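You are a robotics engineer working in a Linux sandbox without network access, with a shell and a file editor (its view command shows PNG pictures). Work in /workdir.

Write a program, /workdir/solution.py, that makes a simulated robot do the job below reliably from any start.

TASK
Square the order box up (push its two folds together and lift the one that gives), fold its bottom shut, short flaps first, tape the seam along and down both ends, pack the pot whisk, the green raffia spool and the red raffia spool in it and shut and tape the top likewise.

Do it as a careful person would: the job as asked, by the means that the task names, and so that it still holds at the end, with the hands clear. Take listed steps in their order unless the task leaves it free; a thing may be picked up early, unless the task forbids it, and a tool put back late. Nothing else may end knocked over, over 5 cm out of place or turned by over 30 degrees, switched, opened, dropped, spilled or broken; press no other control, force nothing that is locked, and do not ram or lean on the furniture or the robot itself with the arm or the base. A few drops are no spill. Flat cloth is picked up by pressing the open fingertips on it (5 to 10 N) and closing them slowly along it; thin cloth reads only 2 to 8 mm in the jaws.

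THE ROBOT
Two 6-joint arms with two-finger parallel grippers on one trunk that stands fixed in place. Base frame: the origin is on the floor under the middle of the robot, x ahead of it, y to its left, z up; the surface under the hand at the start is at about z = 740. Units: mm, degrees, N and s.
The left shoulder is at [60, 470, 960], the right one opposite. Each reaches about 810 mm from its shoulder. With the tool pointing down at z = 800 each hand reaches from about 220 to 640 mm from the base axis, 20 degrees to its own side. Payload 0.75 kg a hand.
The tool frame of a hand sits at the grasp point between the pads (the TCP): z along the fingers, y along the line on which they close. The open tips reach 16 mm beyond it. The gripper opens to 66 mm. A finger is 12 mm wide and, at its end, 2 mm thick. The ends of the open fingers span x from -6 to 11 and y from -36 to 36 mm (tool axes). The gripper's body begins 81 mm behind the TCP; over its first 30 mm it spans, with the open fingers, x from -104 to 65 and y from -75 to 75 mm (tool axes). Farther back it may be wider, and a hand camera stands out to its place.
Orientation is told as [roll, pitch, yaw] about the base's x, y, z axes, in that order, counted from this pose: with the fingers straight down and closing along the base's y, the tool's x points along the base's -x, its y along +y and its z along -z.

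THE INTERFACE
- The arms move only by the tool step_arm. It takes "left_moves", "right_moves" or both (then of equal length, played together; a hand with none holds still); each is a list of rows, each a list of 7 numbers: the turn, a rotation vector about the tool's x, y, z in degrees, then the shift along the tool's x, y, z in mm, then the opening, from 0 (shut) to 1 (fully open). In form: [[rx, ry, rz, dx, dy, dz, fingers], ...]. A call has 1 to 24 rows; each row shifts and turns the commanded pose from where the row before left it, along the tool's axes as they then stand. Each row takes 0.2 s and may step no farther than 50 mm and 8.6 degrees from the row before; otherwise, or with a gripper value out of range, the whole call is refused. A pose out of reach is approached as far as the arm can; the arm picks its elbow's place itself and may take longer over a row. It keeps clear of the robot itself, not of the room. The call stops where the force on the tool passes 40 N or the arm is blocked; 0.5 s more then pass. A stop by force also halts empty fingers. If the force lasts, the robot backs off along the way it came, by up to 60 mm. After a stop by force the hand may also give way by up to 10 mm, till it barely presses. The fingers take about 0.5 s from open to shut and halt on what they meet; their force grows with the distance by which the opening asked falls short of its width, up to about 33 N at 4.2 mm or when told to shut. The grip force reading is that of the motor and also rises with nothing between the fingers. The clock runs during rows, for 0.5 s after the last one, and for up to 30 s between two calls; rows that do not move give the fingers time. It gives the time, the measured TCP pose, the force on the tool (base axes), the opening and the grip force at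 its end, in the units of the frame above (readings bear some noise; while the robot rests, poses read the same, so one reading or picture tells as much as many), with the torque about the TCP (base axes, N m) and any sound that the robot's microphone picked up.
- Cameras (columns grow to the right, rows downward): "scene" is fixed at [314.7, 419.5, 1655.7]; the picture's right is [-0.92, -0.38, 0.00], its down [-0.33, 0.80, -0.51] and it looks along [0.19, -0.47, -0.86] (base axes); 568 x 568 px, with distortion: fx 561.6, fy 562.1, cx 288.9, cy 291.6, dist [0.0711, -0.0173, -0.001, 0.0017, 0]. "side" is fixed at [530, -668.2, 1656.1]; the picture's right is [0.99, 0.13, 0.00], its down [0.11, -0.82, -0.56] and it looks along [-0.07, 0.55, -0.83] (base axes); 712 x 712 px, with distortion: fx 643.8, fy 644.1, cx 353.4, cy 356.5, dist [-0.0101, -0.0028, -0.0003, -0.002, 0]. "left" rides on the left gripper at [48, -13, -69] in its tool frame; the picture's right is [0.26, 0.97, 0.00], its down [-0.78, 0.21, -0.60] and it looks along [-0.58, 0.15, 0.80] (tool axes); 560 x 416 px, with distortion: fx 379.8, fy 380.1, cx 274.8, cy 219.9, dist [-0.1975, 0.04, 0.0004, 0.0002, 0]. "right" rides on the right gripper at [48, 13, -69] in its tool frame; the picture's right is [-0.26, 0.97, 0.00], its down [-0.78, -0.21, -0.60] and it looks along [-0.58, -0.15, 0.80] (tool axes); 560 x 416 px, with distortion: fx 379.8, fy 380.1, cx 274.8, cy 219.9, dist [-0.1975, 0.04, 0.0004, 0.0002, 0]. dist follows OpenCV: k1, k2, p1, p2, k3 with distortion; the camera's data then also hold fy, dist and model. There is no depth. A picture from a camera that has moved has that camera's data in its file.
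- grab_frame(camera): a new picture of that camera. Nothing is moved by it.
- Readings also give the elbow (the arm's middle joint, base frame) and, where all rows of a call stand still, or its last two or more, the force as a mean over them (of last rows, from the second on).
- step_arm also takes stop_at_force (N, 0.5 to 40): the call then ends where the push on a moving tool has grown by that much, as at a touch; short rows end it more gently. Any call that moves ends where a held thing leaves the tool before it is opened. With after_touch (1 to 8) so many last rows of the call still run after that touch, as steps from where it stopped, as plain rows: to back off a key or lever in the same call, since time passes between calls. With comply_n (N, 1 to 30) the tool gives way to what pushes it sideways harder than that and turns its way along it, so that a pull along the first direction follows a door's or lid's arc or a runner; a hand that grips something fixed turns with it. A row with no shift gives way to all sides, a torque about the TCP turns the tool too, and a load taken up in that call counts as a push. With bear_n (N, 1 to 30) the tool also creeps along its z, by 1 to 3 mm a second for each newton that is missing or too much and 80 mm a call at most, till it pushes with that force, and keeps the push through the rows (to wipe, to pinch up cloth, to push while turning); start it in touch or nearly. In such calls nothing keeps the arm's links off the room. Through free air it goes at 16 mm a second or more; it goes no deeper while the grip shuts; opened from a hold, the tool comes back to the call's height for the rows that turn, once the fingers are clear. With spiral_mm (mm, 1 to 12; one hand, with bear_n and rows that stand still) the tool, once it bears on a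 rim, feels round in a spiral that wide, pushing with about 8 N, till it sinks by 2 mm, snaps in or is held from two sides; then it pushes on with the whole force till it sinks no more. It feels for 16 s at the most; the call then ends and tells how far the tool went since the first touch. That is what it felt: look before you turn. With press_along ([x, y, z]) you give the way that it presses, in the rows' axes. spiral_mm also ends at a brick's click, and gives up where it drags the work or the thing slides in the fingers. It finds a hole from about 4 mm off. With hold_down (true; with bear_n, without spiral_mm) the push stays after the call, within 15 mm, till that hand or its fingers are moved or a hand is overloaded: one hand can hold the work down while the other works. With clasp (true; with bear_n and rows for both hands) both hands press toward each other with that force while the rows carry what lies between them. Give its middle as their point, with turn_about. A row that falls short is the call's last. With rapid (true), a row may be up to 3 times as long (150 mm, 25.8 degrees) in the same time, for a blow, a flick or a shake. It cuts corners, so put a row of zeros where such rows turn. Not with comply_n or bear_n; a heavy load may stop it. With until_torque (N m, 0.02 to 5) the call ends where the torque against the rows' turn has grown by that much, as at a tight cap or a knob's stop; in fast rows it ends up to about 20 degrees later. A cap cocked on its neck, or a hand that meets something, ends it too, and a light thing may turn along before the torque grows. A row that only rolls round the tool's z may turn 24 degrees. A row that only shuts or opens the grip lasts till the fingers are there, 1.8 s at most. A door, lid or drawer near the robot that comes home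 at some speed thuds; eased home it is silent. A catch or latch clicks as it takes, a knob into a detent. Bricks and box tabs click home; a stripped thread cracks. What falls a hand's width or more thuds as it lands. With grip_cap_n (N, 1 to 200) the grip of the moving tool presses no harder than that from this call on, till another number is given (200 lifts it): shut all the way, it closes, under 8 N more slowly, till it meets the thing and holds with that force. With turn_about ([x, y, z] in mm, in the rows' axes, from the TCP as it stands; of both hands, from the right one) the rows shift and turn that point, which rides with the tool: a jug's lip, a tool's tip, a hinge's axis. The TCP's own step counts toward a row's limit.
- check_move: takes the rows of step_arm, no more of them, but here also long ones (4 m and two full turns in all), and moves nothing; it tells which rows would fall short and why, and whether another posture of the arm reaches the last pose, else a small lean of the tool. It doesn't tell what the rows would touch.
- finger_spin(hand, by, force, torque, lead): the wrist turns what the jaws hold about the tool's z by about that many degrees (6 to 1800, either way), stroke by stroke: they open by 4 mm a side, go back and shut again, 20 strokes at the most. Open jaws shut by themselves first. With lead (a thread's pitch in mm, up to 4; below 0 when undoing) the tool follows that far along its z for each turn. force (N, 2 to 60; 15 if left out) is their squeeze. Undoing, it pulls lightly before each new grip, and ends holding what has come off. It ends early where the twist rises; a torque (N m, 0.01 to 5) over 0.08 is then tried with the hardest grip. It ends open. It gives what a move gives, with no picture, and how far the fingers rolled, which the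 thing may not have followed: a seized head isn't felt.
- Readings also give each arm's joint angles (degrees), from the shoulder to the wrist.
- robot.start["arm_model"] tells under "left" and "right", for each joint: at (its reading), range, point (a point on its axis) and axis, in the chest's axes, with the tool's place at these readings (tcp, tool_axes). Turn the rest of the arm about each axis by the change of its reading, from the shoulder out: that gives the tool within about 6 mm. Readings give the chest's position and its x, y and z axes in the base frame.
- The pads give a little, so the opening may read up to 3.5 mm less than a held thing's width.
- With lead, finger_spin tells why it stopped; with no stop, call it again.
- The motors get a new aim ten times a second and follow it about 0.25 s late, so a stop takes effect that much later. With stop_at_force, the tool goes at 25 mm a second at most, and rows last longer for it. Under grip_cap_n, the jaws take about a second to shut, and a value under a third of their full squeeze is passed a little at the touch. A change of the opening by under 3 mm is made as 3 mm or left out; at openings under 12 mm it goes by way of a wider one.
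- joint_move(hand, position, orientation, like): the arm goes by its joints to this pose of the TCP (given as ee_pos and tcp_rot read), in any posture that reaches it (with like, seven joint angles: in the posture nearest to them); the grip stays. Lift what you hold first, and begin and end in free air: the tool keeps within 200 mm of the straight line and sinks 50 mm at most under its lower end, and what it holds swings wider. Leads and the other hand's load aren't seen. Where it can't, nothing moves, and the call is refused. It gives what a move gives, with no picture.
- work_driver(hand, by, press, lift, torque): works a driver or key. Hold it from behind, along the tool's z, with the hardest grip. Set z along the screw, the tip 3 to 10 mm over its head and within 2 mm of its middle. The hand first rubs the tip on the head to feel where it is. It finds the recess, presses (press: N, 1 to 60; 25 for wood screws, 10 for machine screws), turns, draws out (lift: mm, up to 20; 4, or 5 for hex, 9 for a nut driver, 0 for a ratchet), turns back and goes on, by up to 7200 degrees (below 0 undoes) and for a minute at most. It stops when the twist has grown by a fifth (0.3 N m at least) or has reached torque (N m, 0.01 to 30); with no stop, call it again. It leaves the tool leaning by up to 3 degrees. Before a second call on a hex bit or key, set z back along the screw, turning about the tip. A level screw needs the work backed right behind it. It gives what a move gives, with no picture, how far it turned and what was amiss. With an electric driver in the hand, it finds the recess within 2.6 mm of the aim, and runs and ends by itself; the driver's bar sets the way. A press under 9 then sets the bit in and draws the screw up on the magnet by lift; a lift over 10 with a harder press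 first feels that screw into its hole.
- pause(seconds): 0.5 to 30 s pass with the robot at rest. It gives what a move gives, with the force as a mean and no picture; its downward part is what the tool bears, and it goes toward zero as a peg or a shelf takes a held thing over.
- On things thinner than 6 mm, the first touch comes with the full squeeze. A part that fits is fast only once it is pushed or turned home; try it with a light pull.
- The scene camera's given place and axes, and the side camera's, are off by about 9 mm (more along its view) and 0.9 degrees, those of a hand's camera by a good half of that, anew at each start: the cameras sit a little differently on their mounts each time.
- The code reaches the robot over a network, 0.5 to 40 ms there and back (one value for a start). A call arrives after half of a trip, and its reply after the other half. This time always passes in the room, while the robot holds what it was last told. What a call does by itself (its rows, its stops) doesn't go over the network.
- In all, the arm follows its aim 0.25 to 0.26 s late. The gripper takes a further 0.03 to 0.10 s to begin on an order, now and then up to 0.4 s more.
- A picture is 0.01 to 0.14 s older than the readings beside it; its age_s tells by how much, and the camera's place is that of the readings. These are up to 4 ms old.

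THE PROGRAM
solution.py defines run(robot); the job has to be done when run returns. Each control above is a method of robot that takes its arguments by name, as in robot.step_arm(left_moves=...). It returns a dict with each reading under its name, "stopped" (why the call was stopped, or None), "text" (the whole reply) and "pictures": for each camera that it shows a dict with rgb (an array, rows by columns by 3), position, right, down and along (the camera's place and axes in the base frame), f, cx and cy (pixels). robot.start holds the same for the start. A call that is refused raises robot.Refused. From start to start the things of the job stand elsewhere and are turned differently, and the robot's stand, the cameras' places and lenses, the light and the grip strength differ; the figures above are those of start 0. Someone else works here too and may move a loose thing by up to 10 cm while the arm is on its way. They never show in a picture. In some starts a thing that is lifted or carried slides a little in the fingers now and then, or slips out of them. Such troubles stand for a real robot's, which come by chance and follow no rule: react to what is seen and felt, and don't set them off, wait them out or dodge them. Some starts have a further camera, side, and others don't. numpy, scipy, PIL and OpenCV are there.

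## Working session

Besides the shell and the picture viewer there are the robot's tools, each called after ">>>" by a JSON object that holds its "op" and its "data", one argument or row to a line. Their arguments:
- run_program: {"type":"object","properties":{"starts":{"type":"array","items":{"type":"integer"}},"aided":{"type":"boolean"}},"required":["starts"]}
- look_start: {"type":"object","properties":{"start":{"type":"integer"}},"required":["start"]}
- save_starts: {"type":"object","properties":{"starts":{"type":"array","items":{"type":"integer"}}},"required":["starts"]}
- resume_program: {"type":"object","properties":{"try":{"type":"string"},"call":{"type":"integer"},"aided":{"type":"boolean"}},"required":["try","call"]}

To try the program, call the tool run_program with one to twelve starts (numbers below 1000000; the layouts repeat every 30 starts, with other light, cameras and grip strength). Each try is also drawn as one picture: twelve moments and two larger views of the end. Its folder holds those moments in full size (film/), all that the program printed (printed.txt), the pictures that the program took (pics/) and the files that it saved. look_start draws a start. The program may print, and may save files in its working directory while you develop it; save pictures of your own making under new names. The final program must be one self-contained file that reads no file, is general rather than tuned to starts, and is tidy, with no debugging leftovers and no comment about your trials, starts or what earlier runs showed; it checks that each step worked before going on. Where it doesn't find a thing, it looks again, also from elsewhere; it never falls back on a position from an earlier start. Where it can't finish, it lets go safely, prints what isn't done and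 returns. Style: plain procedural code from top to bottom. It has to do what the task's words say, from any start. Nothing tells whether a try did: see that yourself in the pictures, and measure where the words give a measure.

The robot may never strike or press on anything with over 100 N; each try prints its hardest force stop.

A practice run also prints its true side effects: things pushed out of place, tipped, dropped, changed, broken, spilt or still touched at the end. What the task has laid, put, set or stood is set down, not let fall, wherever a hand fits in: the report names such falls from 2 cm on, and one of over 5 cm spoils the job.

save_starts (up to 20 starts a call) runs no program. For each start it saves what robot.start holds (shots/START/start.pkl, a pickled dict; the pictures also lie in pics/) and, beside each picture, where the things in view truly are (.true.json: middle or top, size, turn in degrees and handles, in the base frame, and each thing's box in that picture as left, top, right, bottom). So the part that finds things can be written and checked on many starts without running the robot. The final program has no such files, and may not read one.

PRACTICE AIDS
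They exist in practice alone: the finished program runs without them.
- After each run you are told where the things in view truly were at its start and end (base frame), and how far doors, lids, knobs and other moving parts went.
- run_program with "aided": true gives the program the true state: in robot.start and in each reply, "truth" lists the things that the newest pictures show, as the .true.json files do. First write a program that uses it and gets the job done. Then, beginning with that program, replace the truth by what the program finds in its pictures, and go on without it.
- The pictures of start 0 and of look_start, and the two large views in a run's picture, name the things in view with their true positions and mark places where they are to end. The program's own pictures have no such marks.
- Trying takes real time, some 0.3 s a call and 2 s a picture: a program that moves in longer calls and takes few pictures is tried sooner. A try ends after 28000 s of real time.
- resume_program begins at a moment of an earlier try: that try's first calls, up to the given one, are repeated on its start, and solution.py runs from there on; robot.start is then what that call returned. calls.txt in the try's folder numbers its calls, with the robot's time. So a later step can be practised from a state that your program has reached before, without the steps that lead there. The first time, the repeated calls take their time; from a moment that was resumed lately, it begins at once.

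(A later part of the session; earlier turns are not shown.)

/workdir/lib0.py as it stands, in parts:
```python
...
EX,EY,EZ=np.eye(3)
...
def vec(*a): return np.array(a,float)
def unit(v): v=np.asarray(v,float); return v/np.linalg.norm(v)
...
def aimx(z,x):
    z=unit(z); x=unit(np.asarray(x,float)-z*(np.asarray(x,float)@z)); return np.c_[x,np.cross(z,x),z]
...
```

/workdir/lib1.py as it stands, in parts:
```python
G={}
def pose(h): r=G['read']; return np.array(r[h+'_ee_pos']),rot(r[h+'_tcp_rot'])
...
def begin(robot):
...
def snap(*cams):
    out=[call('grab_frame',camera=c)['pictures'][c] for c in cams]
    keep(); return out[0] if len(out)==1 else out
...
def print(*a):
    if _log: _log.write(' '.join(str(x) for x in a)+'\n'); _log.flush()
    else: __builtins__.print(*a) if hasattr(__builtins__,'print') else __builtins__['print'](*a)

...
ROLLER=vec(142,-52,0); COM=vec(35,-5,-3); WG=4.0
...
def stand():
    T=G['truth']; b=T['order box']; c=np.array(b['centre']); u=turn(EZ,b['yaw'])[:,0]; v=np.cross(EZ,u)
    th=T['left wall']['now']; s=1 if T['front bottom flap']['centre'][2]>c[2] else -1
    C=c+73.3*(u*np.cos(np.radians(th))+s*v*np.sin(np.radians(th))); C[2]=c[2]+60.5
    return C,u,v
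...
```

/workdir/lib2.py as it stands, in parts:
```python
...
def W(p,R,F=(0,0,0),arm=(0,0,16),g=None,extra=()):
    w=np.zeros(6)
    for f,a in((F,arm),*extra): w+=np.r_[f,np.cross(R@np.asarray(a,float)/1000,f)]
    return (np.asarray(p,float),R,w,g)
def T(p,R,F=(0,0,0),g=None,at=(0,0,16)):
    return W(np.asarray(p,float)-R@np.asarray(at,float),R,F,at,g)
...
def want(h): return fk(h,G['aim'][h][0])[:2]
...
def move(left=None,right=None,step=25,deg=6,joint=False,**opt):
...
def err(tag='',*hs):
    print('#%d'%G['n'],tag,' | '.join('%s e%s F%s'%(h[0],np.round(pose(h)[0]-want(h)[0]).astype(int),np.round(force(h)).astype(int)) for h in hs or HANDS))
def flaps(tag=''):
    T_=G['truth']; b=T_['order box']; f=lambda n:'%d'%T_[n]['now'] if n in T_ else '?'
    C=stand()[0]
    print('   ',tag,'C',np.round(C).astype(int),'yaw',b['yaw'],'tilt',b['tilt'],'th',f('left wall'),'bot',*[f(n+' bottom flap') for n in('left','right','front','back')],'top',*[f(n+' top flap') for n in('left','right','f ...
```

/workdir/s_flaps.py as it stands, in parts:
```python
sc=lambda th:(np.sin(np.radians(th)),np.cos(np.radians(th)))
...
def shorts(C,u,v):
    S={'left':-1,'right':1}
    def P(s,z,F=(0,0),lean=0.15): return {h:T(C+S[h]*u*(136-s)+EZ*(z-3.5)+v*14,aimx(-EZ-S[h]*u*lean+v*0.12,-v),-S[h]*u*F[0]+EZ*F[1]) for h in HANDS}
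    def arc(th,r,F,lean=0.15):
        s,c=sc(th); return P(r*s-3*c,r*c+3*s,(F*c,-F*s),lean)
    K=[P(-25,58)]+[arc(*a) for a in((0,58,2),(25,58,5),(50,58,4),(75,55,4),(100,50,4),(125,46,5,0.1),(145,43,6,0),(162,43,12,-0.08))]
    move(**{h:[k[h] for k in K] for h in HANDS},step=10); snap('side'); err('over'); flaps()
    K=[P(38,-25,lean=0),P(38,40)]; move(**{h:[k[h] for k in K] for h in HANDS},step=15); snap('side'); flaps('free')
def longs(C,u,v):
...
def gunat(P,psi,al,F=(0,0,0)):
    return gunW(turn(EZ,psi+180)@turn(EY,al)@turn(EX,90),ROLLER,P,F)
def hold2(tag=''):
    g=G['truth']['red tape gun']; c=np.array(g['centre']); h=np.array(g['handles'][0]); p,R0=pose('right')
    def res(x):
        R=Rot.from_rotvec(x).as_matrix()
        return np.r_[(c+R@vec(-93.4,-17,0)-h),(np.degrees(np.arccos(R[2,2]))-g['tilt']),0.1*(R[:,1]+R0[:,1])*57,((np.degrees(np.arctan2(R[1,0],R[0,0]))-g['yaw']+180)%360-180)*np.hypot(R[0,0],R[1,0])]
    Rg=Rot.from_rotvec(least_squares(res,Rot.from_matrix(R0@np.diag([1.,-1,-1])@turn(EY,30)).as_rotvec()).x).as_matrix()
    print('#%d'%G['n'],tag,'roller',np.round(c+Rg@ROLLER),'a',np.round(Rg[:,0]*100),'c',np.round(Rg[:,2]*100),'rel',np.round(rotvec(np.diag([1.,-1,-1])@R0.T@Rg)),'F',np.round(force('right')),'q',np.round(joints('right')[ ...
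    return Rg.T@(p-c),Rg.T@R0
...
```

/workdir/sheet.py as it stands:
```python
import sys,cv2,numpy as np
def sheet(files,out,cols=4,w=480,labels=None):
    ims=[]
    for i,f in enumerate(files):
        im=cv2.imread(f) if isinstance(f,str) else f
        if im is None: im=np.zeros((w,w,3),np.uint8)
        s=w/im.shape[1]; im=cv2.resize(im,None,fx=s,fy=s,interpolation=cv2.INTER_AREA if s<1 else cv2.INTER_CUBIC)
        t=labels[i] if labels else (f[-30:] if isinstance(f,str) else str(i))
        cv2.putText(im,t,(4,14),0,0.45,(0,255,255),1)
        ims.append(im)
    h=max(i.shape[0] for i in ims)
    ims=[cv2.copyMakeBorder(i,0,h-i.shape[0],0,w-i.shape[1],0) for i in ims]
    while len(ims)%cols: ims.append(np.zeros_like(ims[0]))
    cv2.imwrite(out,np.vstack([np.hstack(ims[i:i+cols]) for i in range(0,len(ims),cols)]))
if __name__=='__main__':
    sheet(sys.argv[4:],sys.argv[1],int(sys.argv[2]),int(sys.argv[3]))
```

>>> {"op": "resume_program", "data": {
  "try": "021_start10",
  "call": 118,
  "aided": true
}}

```text
start 10: the program ran to its end; ended at 197 s after 27 calls; force stops 0; side effects: order whisk on the floor; order box back bottom is still touched; order box front bottom is still touched; order gun is still touched; picture: runs/025_start10/film.png
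truly, at the start (base frame, mm): order box middle [475.0, -135.0, 742.0], turned -90.0 degrees; pot whisk middle [382.0, 158.0, 764.0], turned 151.0 degrees; order box inside top [420.0, -135.0, 818.0], turned -90.0 degrees; green raffia spool middle [630.0, 189.0, 768.0], turned -151.0 degrees; red raffia spool middle [559.0, 273.0, 768.0], turned -26.0 degrees; order box left bottom flap middle [380.0, -72.0, 748.0], turned to 0.0 degrees (shut 90.0, open 0.0); order box front bottom flap middle [376.0, -135.0, 742.0], turned to 0.0 degrees (shut 90.0, open 0.0); order box left wall middle [475.0, -72.0, 748.0], turned to 2.0 degrees (shut 90.0, open 0.0); order box back bottom flap middle [376.0, -285.0, 751.0], turned to 0.0 degrees (shut 90.0, open 0.0); order box back wall middle [475.0, -285.0, 751.0], turned to 178.0 degrees (shut 90.0, open 0.0); order box left top flap middle [570.0, -72.0, 748.0], turned to 0.0 degrees (shut 90.0, open 0.0); order box front top flap middle [574.0, -135.0, 742.0], turned to 0.0 degrees (shut 90.0, open 0.0); order box right bottom flap middle [380.0, -348.0, 744.0], turned to -0.0 degrees (shut 90.0, open 0.0); order box right wall middle [475.0, -348.0, 744.0], turned to 2.0 degrees (shut 90.0, open 0.0); order box back top flap middle [574.0, -285.0, 751.0], turned to 0.0 degrees (shut 90.0, open 0.0); order box right top flap middle [570.0, -348.0, 744.0], turned to -0.0 degrees (shut 90.0, open 0.0)
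truly, at the end (base frame, mm): order box middle [335.0, -123.0, 876.0], turned -55.0 degrees; order box inside top [399.0, -80.0, 931.0], turned -55.0 degrees; green raffia spool middle [630.0, 189.0, 768.0], turned -151.0 degrees; red raffia spool middle [559.0, 273.0, 768.0], turned -26.0 degrees; order box left bottom flap middle [342.0, 0.0, 933.0], turned to 90.0 degrees (shut 90.0, open 0.0); order box front bottom flap middle [367.0, -102.0, 937.0], turned to 89.9 degrees (shut 90.0, open 0.0); order box back bottom flap middle [434.0, -63.0, 937.0], turned to 90.3 degrees (shut 90.0, open 0.0); red tape gun middle [485.0, -550.0, 883.0], turned 12.0 degrees; order box left wall middle [322.0, 32.0, 876.0], turned to 87.5 degrees (shut 90.0, open 0.0); order box back wall middle [466.0, -41.0, 876.0], turned to 92.4 degrees (shut 90.0, open 0.0); order box right bottom flap middle [459.0, -165.0, 933.0], turned to 90.0 degrees (shut 90.0, open 0.0); order box left top flap middle [322.0, 33.0, 781.0], turned to -0.5 degrees (shut 90.0, open 0.0); order box front top flap middle [338.0, -122.0, 778.0], turned to 4.6 degrees (shut 90.0, open 0.0); order box back top flap middle [466.0, -41.0, 778.0], turned to -0.1 degrees (shut 90.0, open 0.0); order box right wall middle [480.0, -197.0, 876.0], turned to 87.5 degrees (shut 90.0, open 0.0); order box right top flap middle [480.0, -198.0, 781.0], turned to -0.6 degrees (shut 90.0, open 0.0)
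truly, parts that move: order box left bottom flap turns from 90 (shut) to 0 (open) degrees: 0 at the start, -0.1 to 162.1 on the way, 90 at the end; order box front bottom flap turns from 90 (shut) to 0 (open) degrees: 0 at the start, -1.5 to 89.9 on the way, 89.9 at the end; order box left wall turns from 90 (shut) to 0 (open) degrees: 2 at the start, 2 to 87.8 on the way, 87.5 at the end; order box back bottom flap turns from 90 (shut) to 0 (open) degrees: 0 at the start, -1.5 to 90.3 on the way, 90.3 at the end; order box back wall turns from 90 (shut) to 0 (open) degrees: 178 at the start, 92.2 to 178 on the way, 92.4 at the end; order box left top flap turns from 90 (shut) to 0 (open) degrees: 0 at the start, -0.5 to 0 on the way, -0.5 at the end; order box front top flap turns from 90 (shut) to 0 (open) degrees: 0 at the start, -1 to 5.9 on the way, 4.6 at the end; order box right bottom flap turns from 90 (shut) to 0 (open) degrees: -0 at the start, -1.2 to 160.2 on the way, 90 at the end
```

```bash
cd /workdir && ./L 170; tail -3 runs/025*/calls.txt; python3 sheet.py v/a.png 2 500 $(ls runs/025*/pics/*side.png | tail -2)
```

```text
/workdir/runs/025_start10/
resumed 023_start10/state/156.0.pkl 0.0 156.0
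#124 over l e[-3  1 -2] F[-2  2  0] | r e[ 1 -3 -1] F[-1 14 11]
     C [395 -81 938] yaw -60.0 tilt 90 th 87 bot 162 160 -1 -1 top 0 0 0 0
    free C [396 -82 936] yaw -60.0 tilt 90 th 87 bot 99 99 -1 -1 top 0 0 0 0
#130 0 0 l e[-1 -1 -3] F[10 -7 -3] | r e[-1 -1 -5] F[-7 -8 -2]
     C [392 -85 936] yaw -59.0 tilt 90 th 87 bot 99 99 4 3 top 0 0 0 0
#132 15 25 l e[ 8  7 -3] F[18 -8  2] | r e[-2 -1 -6] F[-12 -11   2]
     C [403 -82 936] yaw -56.0 tilt 90 th 87 bot 99 96 23 14 top 0 0 0 1
#134 35 50 l e[12  9  1] F[17 -7  6] | r e[-5 -1 -9] F[-12 -11   6]
     C [399 -85 936] yaw -56.0 tilt 90 th 87 bot 88 88 55 26 top 0 0 3 0
#136 52 68 l e[ 8  6 -2] F[ 7 -4 14] | r e[-4  1 -5] F[-9 -8  7]
     C [404 -80 936] yaw -55.0 tilt 90 th 87 bot 89 88 72 58 top 0 0 0 4
#138 65 75 l e[9 7 2] F[ 3 -2 15] | r e[-4  2 -7] F[-4 -2  8]
     C [404 -80 936] yaw -55.0 tilt 90 th 87 bot 89 89 85 68 top 0 0 0 4
#141 held l e[0 2 5] F[ 1  0 22] | r e[ 1 -3 -6] F[ 5  8 -2]
     C [397 -85 936] yaw -55.0 tilt 90 th 87 bot 90 90 89 90 top 0 0 4 0
#145 gun r e[-3  1  1] F[0 0 4]
#148 lift roller [ 572. -584.  764.] a [ 55.  12. -83.] c [82. 14. 56.] rel [ 1. 55.  1.] F [  2.  -1. -11.] q [-16  12  99   0  70 154]
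143 193.9 s step_arm
144 197.4 s step_arm
145 197.4 s grab_frame
```

View /workdir/v/a.png

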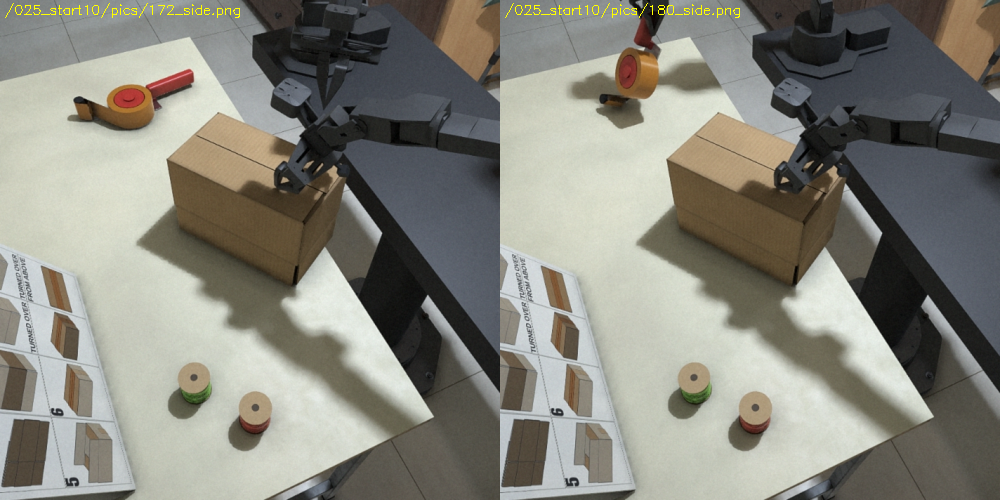

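```bash
cd /workdir
cat > e1.py <<'E'
def run(robot):
    begin(robot); C,u,v=stand(); t=-u; psi=np.degrees(np.arctan2(t[1],t[0]))
    p,R=want('right'); move(right=W(vec(440,-540,1030),R,EZ*4),step=15)
    d=unit((1,-0.15,0)); move(right=W(vec(440,-540,1030),aimx(-EZ,-d),EZ*4),joint=True); snap('side'); hold2('spun')
    d=unit((1,0.25,0))
    move(right=W(vec(520,-400,1120),aimx(d-EZ*0.12,-EZ),EZ*4),joint=True); snap('side','scene'); G['hold']=hold2('pitched')
    P=C-t*(137.5+11)-EZ*50
    move(right=gunat(P-t*40,psi,90),joint=True); snap('side'); G['hold']=hold2('near'); print(P)
    move(right=gunat(P-t*15,psi,90),step=8); snap('side'); G['hold']=hold2('near')
    move(right=gunat(P,psi,90,t*5),step=4); snap('side'); hold2('press'); flaps()
    for z in(20,40):
        move(right=gunat(P+EZ*z,psi,90,t*5+EZ*2),step=5); snap('side'); hold2('up'); flaps()
    for a in(0,45,90):
        s,c=sc(a); n=-t*c+EZ*s
        move(right=gunat(C-t*137.5+n*11,psi,90-a/9,-n*5+(EZ*c+t*s)*2),step=4); snap('side'); hold2('corner'); flaps()
    for s in(40,90):
        move(right=gunat(C-t*(137.5-s)+EZ*11,psi,80,-EZ*6+t*2),step=6); snap('side'); hold2('top'); flaps()
    snap('scene','right')
E
./mk s_flaps.py e1.py
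```

```text
(no output)
```

>>> {"op": "resume_program", "data": {
  "try": "025_start10",
  "call": 145,
  "aided": true
}}

```text
start 10: the program ran to its end; ended at 227 s after 29 calls; force stops 0; side effects: order whisk on the floor; order box back bottom is still touched; order box front bottom is still touched; order gun is still touched; picture: runs/026_start10/film.png
truly, at the start (base frame, mm): order box middle [475.0, -135.0, 742.0], turned -90.0 degrees; pot whisk middle [382.0, 158.0, 764.0], turned 151.0 degrees; order box inside top [420.0, -135.0, 818.0], turned -90.0 degrees; green raffia spool middle [630.0, 189.0, 768.0], turned -151.0 degrees; red raffia spool middle [559.0, 273.0, 768.0], turned -26.0 degrees; order box left bottom flap middle [380.0, -72.0, 748.0], turned to 0.0 degrees (shut 90.0, open 0.0); order box front bottom flap middle [376.0, -135.0, 742.0], turned to 0.0 degrees (shut 90.0, open 0.0); order box left wall middle [475.0, -72.0, 748.0], turned to 2.0 degrees (shut 90.0, open 0.0); order box back bottom flap middle [376.0, -285.0, 751.0], turned to 0.0 degrees (shut 90.0, open 0.0); order box back wall middle [475.0, -285.0, 751.0], turned to 178.0 degrees (shut 90.0, open 0.0); order box left top flap middle [570.0, -72.0, 748.0], turned to 0.0 degrees (shut 90.0, open 0.0); order box front top flap middle [574.0, -135.0, 742.0], turned to 0.0 degrees (shut 90.0, open 0.0); order box right bottom flap middle [380.0, -348.0, 744.0], turned to -0.0 degrees (shut 90.0, open 0.0); order box right wall middle [475.0, -348.0, 744.0], turned to 2.0 degrees (shut 90.0, open 0.0); order box back top flap middle [574.0, -285.0, 751.0], turned to 0.0 degrees (shut 90.0, open 0.0); order box right top flap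 middle [570.0, -348.0, 744.0], turned to -0.0 degrees (shut 90.0, open 0.0)
truly, at the end (base frame, mm): order box middle [335.0, -123.0, 876.0], turned -55.0 degrees; order box inside top [399.0, -80.0, 931.0], turned -55.0 degrees; green raffia spool middle [630.0, 189.0, 768.0], turned -151.0 degrees; red raffia spool middle [559.0, 273.0, 768.0], turned -26.0 degrees; order box left bottom flap middle [342.0, 0.0, 933.0], turned to 90.0 degrees (shut 90.0, open 0.0); order box front bottom flap middle [367.0, -102.0, 937.0], turned to 90.3 degrees (shut 90.0, open 0.0); order box back bottom flap middle [434.0, -63.0, 937.0], turned to 90.3 degrees (shut 90.0, open 0.0); red tape gun middle [443.0, -152.0, 1100.0], turned -66.0 degrees; order box left wall middle [322.0, 33.0, 876.0], turned to 87.4 degrees (shut 90.0, open 0.0); order box back wall middle [466.0, -41.0, 876.0], turned to 92.6 degrees (shut 90.0, open 0.0); order box right bottom flap middle [459.0, -165.0, 933.0], turned to 90.0 degrees (shut 90.0, open 0.0); order box left top flap middle [322.0, 33.0, 781.0], turned to -0.5 degrees (shut 90.0, open 0.0); order box front top flap middle [338.0, -122.0, 778.0], turned to 4.3 degrees (shut 90.0, open 0.0); order box back top flap middle [466.0, -41.0, 778.0], turned to -0.1 degrees (shut 90.0, open 0.0); order box right wall middle [480.0, -197.0, 876.0], turned to 87.4 degrees (shut 90.0, open 0.0); order box right top flap middle [480.0, -197.0, 781.0], turned to -0.6 degrees (shut 90.0, open 0.0)
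truly, parts that move: order box left bottom flap turns from 90 (shut) to 0 (open) degrees: 0 at the start, -0.1 to 162.1 on the way, 90 at the end; order box front bottom flap turns from 90 (shut) to 0 (open) degrees: 0 at the start, -1.5 to 90.3 on the way, 90.3 at the end; order box left wall turns from 90 (shut) to 0 (open) degrees: 2 at the start, 2 to 87.8 on the way, 87.4 at the end; order box back bottom flap turns from 90 (shut) to 0 (open) degrees: 0 at the start, -1.5 to 90.3 on the way, 90.3 at the end; order box back wall turns from 90 (shut) to 0 (open) degrees: 178 at the start, 92.2 to 178 on the way, 92.6 at the end; order box left top flap turns from 90 (shut) to 0 (open) degrees: 0 at the start, -0.5 to 0 on the way, -0.5 at the end; order box front top flap turns from 90 (shut) to 0 (open) degrees: 0 at the start, -1 to 5.9 on the way, 4.3 at the end; order box right bottom flap turns from 90 (shut) to 0 (open) degrees: -0 at the start, -1.2 to 160.2 on the way, 90 at the end
```

```bash
cd /workdir && ./L 170; python3 sheet.py v/a.png 4 400 $(ls runs/026*/pics/*side.png | tail -9 | sed -n '1p;2p;4p;6p;8p;9p') $(ls runs/026*/pics/*scene.png | tail -1) $(ls runs/026*/pics/*right.png | tail -1)
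```

```text
/workdir/runs/026_start10/
resumed 025_start10/state/197.4.pkl 0.2 197.4
#152 spun roller [ 329. -487.  856.] a [-52.   9. -85.] c [-83.  15.  53.] rel [ 1. 58. -1.] F [ 6. -1. -4.] q [-10   6  89   0  86  -2]
#155 pitched roller [ 655. -330.  972.] a [ 73.  19. -66.] c [-64. -16. -75.] rel [-0. 57.  0.] F [12.  1. -4.] q [  5 -12 127 -30 -18  27]
#157 near roller [ 491. -245.  881.] a [  -5.   -4. -100.] c [-81. -58.   7.] rel [-1. 54.  1.] F [-12.  -4. -10.] q [ 22  10  78   8  61 -15]
[ 482.  -205.3  886.5]
#159 near roller [ 486. -221.  879.] a [  -3.   -2. -100.] c [-83. -56.   3.] rel [-0. 54.  0.] F [16.  7. -1.] q [ 24   8  82   6  56 -11]
#161 press roller [ 483. -212.  874.] a [   2.   -6. -100.] c [-80. -60.   2.] rel [ 1. 54.  3.] F [16.  3. -1.] q [ 27   7  83   6  55 -11]
     C [397 -84 936] yaw -55.0 tilt 90 th 87 bot 90 90 90 90 top 0 0 4 0
#163 up roller [ 486. -209.  897.] a [   3.   -5. -100.] c [-82. -58.   0.] rel [ 3. 54.  2.] F [  1.  -3. -10.] q [ 27   7  79   6  59 -11]
     C [397 -84 936] yaw -55.0 tilt 90 th 87 bot 90 90 90 90 top 0 0 4 0
#165 up roller [ 485. -210.  921.] a [   4.   -5. -100.] c [-81. -59.  -0.] rel [ 2. 54.  3.] F [ -9.  -8. -11.] q [ 27   7  75   6  63 -11]
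     C [397 -84 936] yaw -55.0 tilt 90 th 87 bot 90 90 90 90 top 0 0 4 0
#167 corner roller [ 484. -209.  932.] a [   4.   -5. -100.] c [-79. -61.  -0.] rel [ 1. 54.  3.] F [ -9.  -8. -13.] q [ 27   8  72   6  65 -11]
     C [397 -84 936] yaw -55.0 tilt 90 th 87 bot 90 90 90 90 top 0 0 4 0
#169 corner roller [ 484. -208.  937.] a [  9. -12. -99.] c [-81. -59.   0.] rel [ 2. 55.  3.] F [-0. -6. -9.] q [32  8 71 -2 66 -6]
     C [397 -84 936] yaw -55.0 tilt 90 th 87 bot 90 90 90 90 top 0 0 4 0
#171 corner roller [ 482. -207.  940.] a [ 13. -20. -97.] c [-82. -57.   0.] rel [ 2. 55.  3.] F [-0. -4. -5.] q [ 37   7  70 -10  67   0]
     C [397 -84 936] yaw -55.0 tilt 90 th 87 bot 90 90 90 90 top 0 0 4 0
   #172 heard: rip
#173 top roller [ 483. -207.  942.] a [ 19. -29. -94.] c [-83. -56.   0.] rel [ 5. 55.  5.] F [ -4. -13.  -6.] q [ 42   8  70 -16  68   3]
     C [397 -84 936] yaw -55.0 tilt 90 th 87 bot 90 90 90 90 top 0 0 4 0
#175 top roller [ 428. -170.  951.] a [ 16. -35. -92.] c [-68. -71.  15.] rel [-6. 48. 15.] F [-4. -8. -1.] q [ 51  10  66 -19  71  12]
     C [397 -84 936] yaw -55.0 tilt 90 th 87 bot 90 90 90 90 top 0 0 4 0
```

View /workdir/v/a.png

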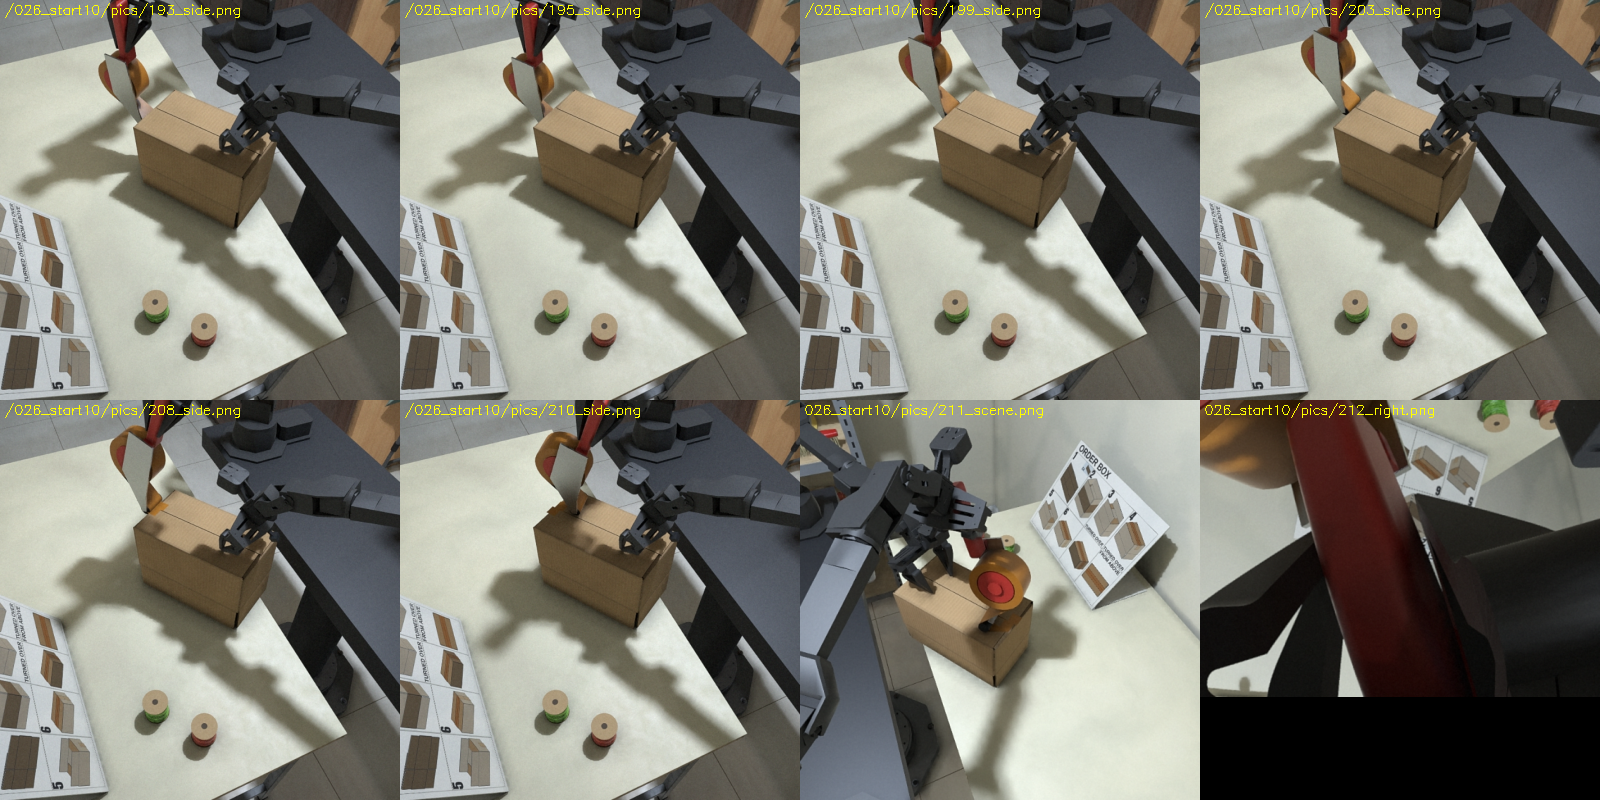

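```bash
cd /workdir && python3 - <<'E'
import cv2,glob
from sheet import sheet
r=lambda f,x,y,w:cv2.imread(f)[y-w:y+w,x-w:x+w]
d='runs/026_start10/pics/'
print(cv2.imread(d+'210_side.png').shape,cv2.imread(d+'211_scene.png').shape)
ims=[r(d+'211_scene.png',285,310,60),r(d+'210_side.png',285,195,70),r(d+'208_side.png',275,190,70)]
sheet(ims,'v/a.png',3,500)
E
tail -22 runs/026*/calls.txt | tr '\n' ';'
```

```text
(712, 712, 3) (568, 568, 3)
153 212.4 s step_arm;154 212.4 s grab_frame;155 213.6 s step_arm;156 213.6 s grab_frame;157 215.0 s step_arm;158 215.0 s grab_frame;159 216.4 s step_arm;160 216.4 s grab_frame;161 217.9 s step_arm;162 217.9 s grab_frame;163 219.0 s step_arm;164 219.1 s grab_frame;165 220.8 s step_arm;166 220.8 s grab_frame;167 222.8 s step_arm;168 222.8 s grab_frame;169 224.8 s step_arm;170 224.8 s grab_frame;171 227.2 s step_arm;172 227.2 s grab_frame;173 227.3 s grab_frame;174 227.3 s grab_frame;
```

View /workdir/v/a.png

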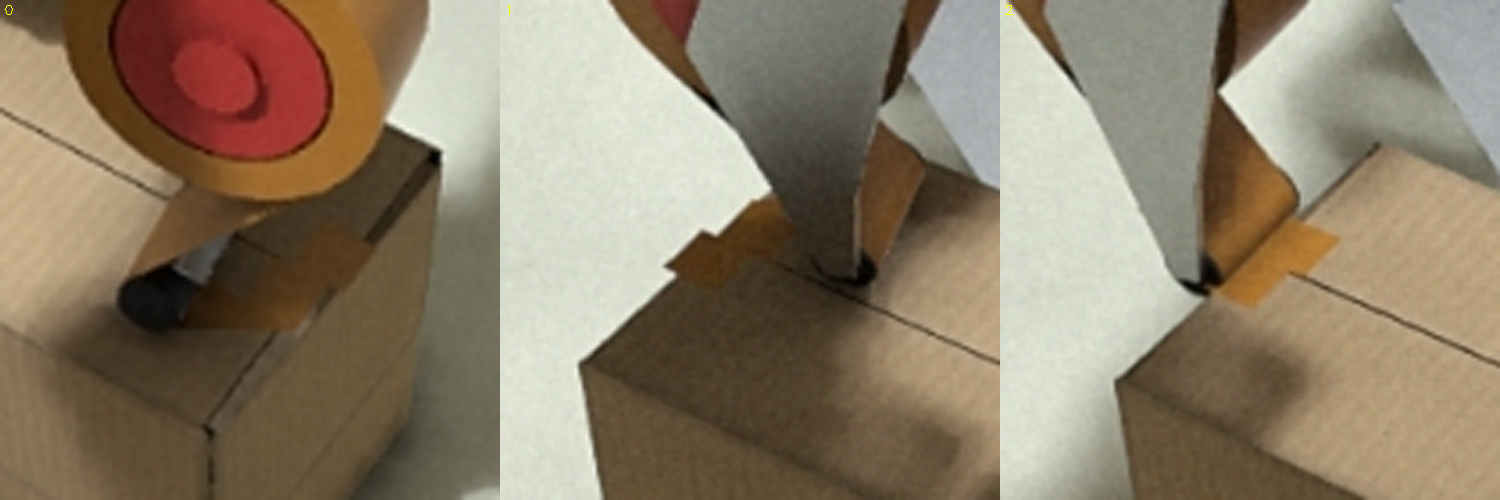

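```bash
cd /workdir && cat >> s_flaps.py <<'E'
def rollerpos():
    G['hold']=hold2(); p,R=pose('right'); tp,tR=G['hold']; return p+R@tR.T@(ROLLER-tp)
E
cat > e1.py <<'E'
def run(robot):
    begin(robot); C,u,v=stand(); t=-u; psi=np.degrees(np.arctan2(t[1],t[0]))
    P=C-t*130+EZ*13
    move(right=[gunat(P-t*50+EZ*30,psi,85),gunat(P+EZ*30,psi,65),gunat(P+EZ*12,psi,65)],step=12); snap('side'); e=rollerpos()-(P+EZ*12); print(e); P=P-e
    s=0
    for F in(4,8,12,16):
        move(right=gunat(P+t*s,psi,65,-EZ*F),step=4); snap('side'); hold2('press %d'%F); s+=26
        move(right=gunat(P+t*s,psi,65,-EZ*F+t*3),step=5); snap('side','scene'); hold2('roll'); err('','right')
    flaps()
E
./mk s_flaps.py e1.py
```

```text
(no output)
```

>>> {"op": "resume_program", "data": {
  "try": "026_start10",
  "call": 154,
  "aided": true
}}

```text
start 10: the program ran to its end; ended at 229 s after 22 calls; force stops 0; side effects: order whisk on the floor; order box back bottom is still touched; order box front bottom is still touched; order gun is still touched; picture: runs/027_start10/film.png
truly, at the start (base frame, mm): order box middle [475.0, -135.0, 742.0], turned -90.0 degrees; pot whisk middle [382.0, 158.0, 764.0], turned 151.0 degrees; order box inside top [420.0, -135.0, 818.0], turned -90.0 degrees; green raffia spool middle [630.0, 189.0, 768.0], turned -151.0 degrees; red raffia spool middle [559.0, 273.0, 768.0], turned -26.0 degrees; order box left bottom flap middle [380.0, -72.0, 748.0], turned to 0.0 degrees (shut 90.0, open 0.0); order box front bottom flap middle [376.0, -135.0, 742.0], turned to 0.0 degrees (shut 90.0, open 0.0); order box left wall middle [475.0, -72.0, 748.0], turned to 2.0 degrees (shut 90.0, open 0.0); order box back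 bottom flap middle [376.0, -285.0, 751.0], turned to 0.0 degrees (shut 90.0, open 0.0); order box back wall middle [475.0, -285.0, 751.0], turned to 178.0 degrees (shut 90.0, open 0.0); order box left top flap middle [570.0, -72.0, 748.0], turned to 0.0 degrees (shut 90.0, open 0.0); order box front top flap middle [574.0, -135.0, 742.0], turned to 0.0 degrees (shut 90.0, open 0.0); order box right bottom flap middle [380.0, -348.0, 744.0], turned to -0.0 degrees (shut 90.0, open 0.0); order box right wall middle [475.0, -348.0, 744.0], turned to 2.0 degrees (shut 90.0, open 0.0); order box back top flap middle [574.0, -285.0, 751.0], turned to 0.0 degrees (shut 90.0, open 0.0); order box right top flap middle [570.0, -348.0, 744.0], turned to -0.0 degrees (shut 90.0, open 0.0)
truly, at the end (base frame, mm): order box middle [336.0, -123.0, 876.0], turned -55.0 degrees; order box inside top [399.0, -80.0, 931.0], turned -55.0 degrees; green raffia spool middle [630.0, 189.0, 768.0], turned -151.0 degrees; red raffia spool middle [559.0, 273.0, 768.0], turned -26.0 degrees; order box left bottom flap middle [342.0, 0.0, 933.0], turned to 90.2 degrees (shut 90.0, open 0.0); order box front bottom flap middle [367.0, -102.0, 937.0], turned to 90.2 degrees (shut 90.0, open 0.0); order box back bottom flap middle [434.0, -63.0, 937.0], turned to 90.3 degrees (shut 90.0, open 0.0); red tape gun middle [414.0, -83.0, 1099.0], turned -58.0 degrees; order box left wall middle [322.0, 32.0, 876.0], turned to 87.5 degrees (shut 90.0, open 0.0); order box back wall middle [466.0, -41.0, 876.0], turned to 92.5 degrees (shut 90.0, open 0.0); order box right bottom flap middle [459.0, -165.0, 933.0], turned to 90.0 degrees (shut 90.0, open 0.0); order box left top flap middle [322.0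, 33.0, 781.0], turned to -0.5 degrees (shut 90.0, open 0.0); order box front top flap middle [338.0, -122.0, 778.0], turned to 4.2 degrees (shut 90.0, open 0.0); order box back top flap middle [466.0, -41.0, 778.0], turned to -0.0 degrees (shut 90.0, open 0.0); order box right wall middle [480.0, -197.0, 876.0], turned to 87.5 degrees (shut 90.0, open 0.0); order box right top flap middle [480.0, -197.0, 781.0], turned to -0.6 degrees (shut 90.0, open 0.0)
truly, parts that move: order box left bottom flap turns from 90 (shut) to 0 (open) degrees: 0 at the start, 0 to 90.2 on the way, 90.2 at the end; order box front bottom flap turns from 90 (shut) to 0 (open) degrees: 0 at the start, 0 to 90.3 on the way, 90.2 at the end; order box left wall turns from 90 (shut) to 0 (open) degrees: 2 at the start, 2 to 87.5 on the way, 87.5 at the end; order box back bottom flap turns from 90 (shut) to 0 (open) degrees: 0 at the start, 0 to 90.3 on the way, 90.3 at the end; order box back wall turns from 90 (shut) to 0 (open) degrees: 178 at the start, 92.4 to 178 on the way, 92.5 at the end; order box left top flap turns from 90 (shut) to 0 (open) degrees: 0 at the start, -0.5 to 0 on the way, -0.5 at the end; order box front top flap turns from 90 (shut) to 0 (open) degrees: 0 at the start, 0 to 4.6 on the way, 4.2 at the end; order box right bottom flap turns from 90 (shut) to 0 (open) degrees: -0 at the start, -0 to 90 on the way, 90 at the end
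```

```bash
cd /workdir && ./L 170; cat > Z <<'E'
#!/usr/bin/env python3
import sys,glob,cv2
from sheet import sheet
d=sorted(glob.glob('/workdir/runs/*/'))[-1]; ims=[]; a=sys.argv[3:]
while a:
    cam,idx,x,y,w=a[:5]; a=a[5:]; f=sorted(glob.glob(d+'pics/*_%s.png'%cam)); x,y,w=int(x),int(y),int(w)
    for i in idx.split(','): im=cv2.imread(f[int(i)]); ims.append(im[max(0,y-w):y+w,max(0,x-w):x+w] if w else im)
sheet(ims,'/workdir/v/a.png',int(sys.argv[1]),int(sys.argv[2]))
E
chmod +x Z; ./Z 4 380 scene -4,-3,-2,-1 270 310 75 side -7,-5,-3,-1 300 200 80
```

```text
/workdir/runs/027_start10/
resumed 026_start10/state/212.4.pkl 0.1 212.4
#159  roller [ 456. -196.  950.] a [ 18. -40. -90.] c [-82. -56.   9.] rel [-1. 54.  1.] F [11. 15.  6.] q [ 52  14  62 -31  79   9]
[-15.   -6.2 -11.5]
#161 press 4 roller [ 480. -183.  951.] a [ 22. -36. -91.] c [-83. -55.   2.] rel [-0. 54.  0.] F [-10.  -9. -10.] q [ 51  15  62 -31  75  10]
#164 roll roller [ 455. -149.  950.] a [ 22. -35. -91.] c [-83. -56.   2.] rel [-0. 54.  0.] F [ -8. -13. -12.] q [ 56  16  59 -32  77  13]
#164  r e[-11  13 -11] F[ -8 -13 -12]
#166 press 8 roller [ 460. -160.  949.] a [ 21. -36. -91.] c [-82. -57.   4.] rel [-2. 54.  1.] F [ -8. -12.  -9.] q [ 55  17  59 -33  78  13]
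   #167 heard: rip
#169 roll roller [ 441. -133.  949.] a [ 22. -36. -91.] c [-81. -59.   4.] rel [-1. 53.  1.] F [ -7. -12.  -8.] q [ 59  19  55 -34  80  14]
#169  r e[ -9  12 -11] F[ -7 -12  -8]
#171 press 12 roller [ 445. -135.  949.] a [ 22. -36. -91.] c [-81. -59.   3.] rel [-2. 54.  1.] F [2. 7. 7.] q [ 58  19  55 -34  80  14]
   #172 heard: rip
#174 roll roller [ 431. -117.  950.] a [ 23. -37. -90.] c [-81. -59.   3.] rel [-1. 53.  1.] F [ -5. -13.  -5.] q [ 62  22  52 -35  82  14]
#174  r e[ -7   9 -13] F[ -5 -13  -5]
#176 press 16 roller [ 431. -117.  950.] a [ 23. -37. -90.] c [-81. -59.   4.] rel [-1. 54.  1.] F [-5. -7.  1.] q [ 62  22  51 -35  83  15]
   #177 heard: rip
#179 roll roller [ 423. -105.  950.] a [ 26. -41. -87.] c [-81. -59.   4.] rel [ 1. 54.  3.] F [ -5. -14.  -3.] q [ 64  26  46 -36  86  15]
#179  r e[ -6   8 -16] F[ -5 -14  -3]
     C [398 -84 936] yaw -55.0 tilt 90 th 87 bot 90 90 90 90 top 0 0 4 0
```

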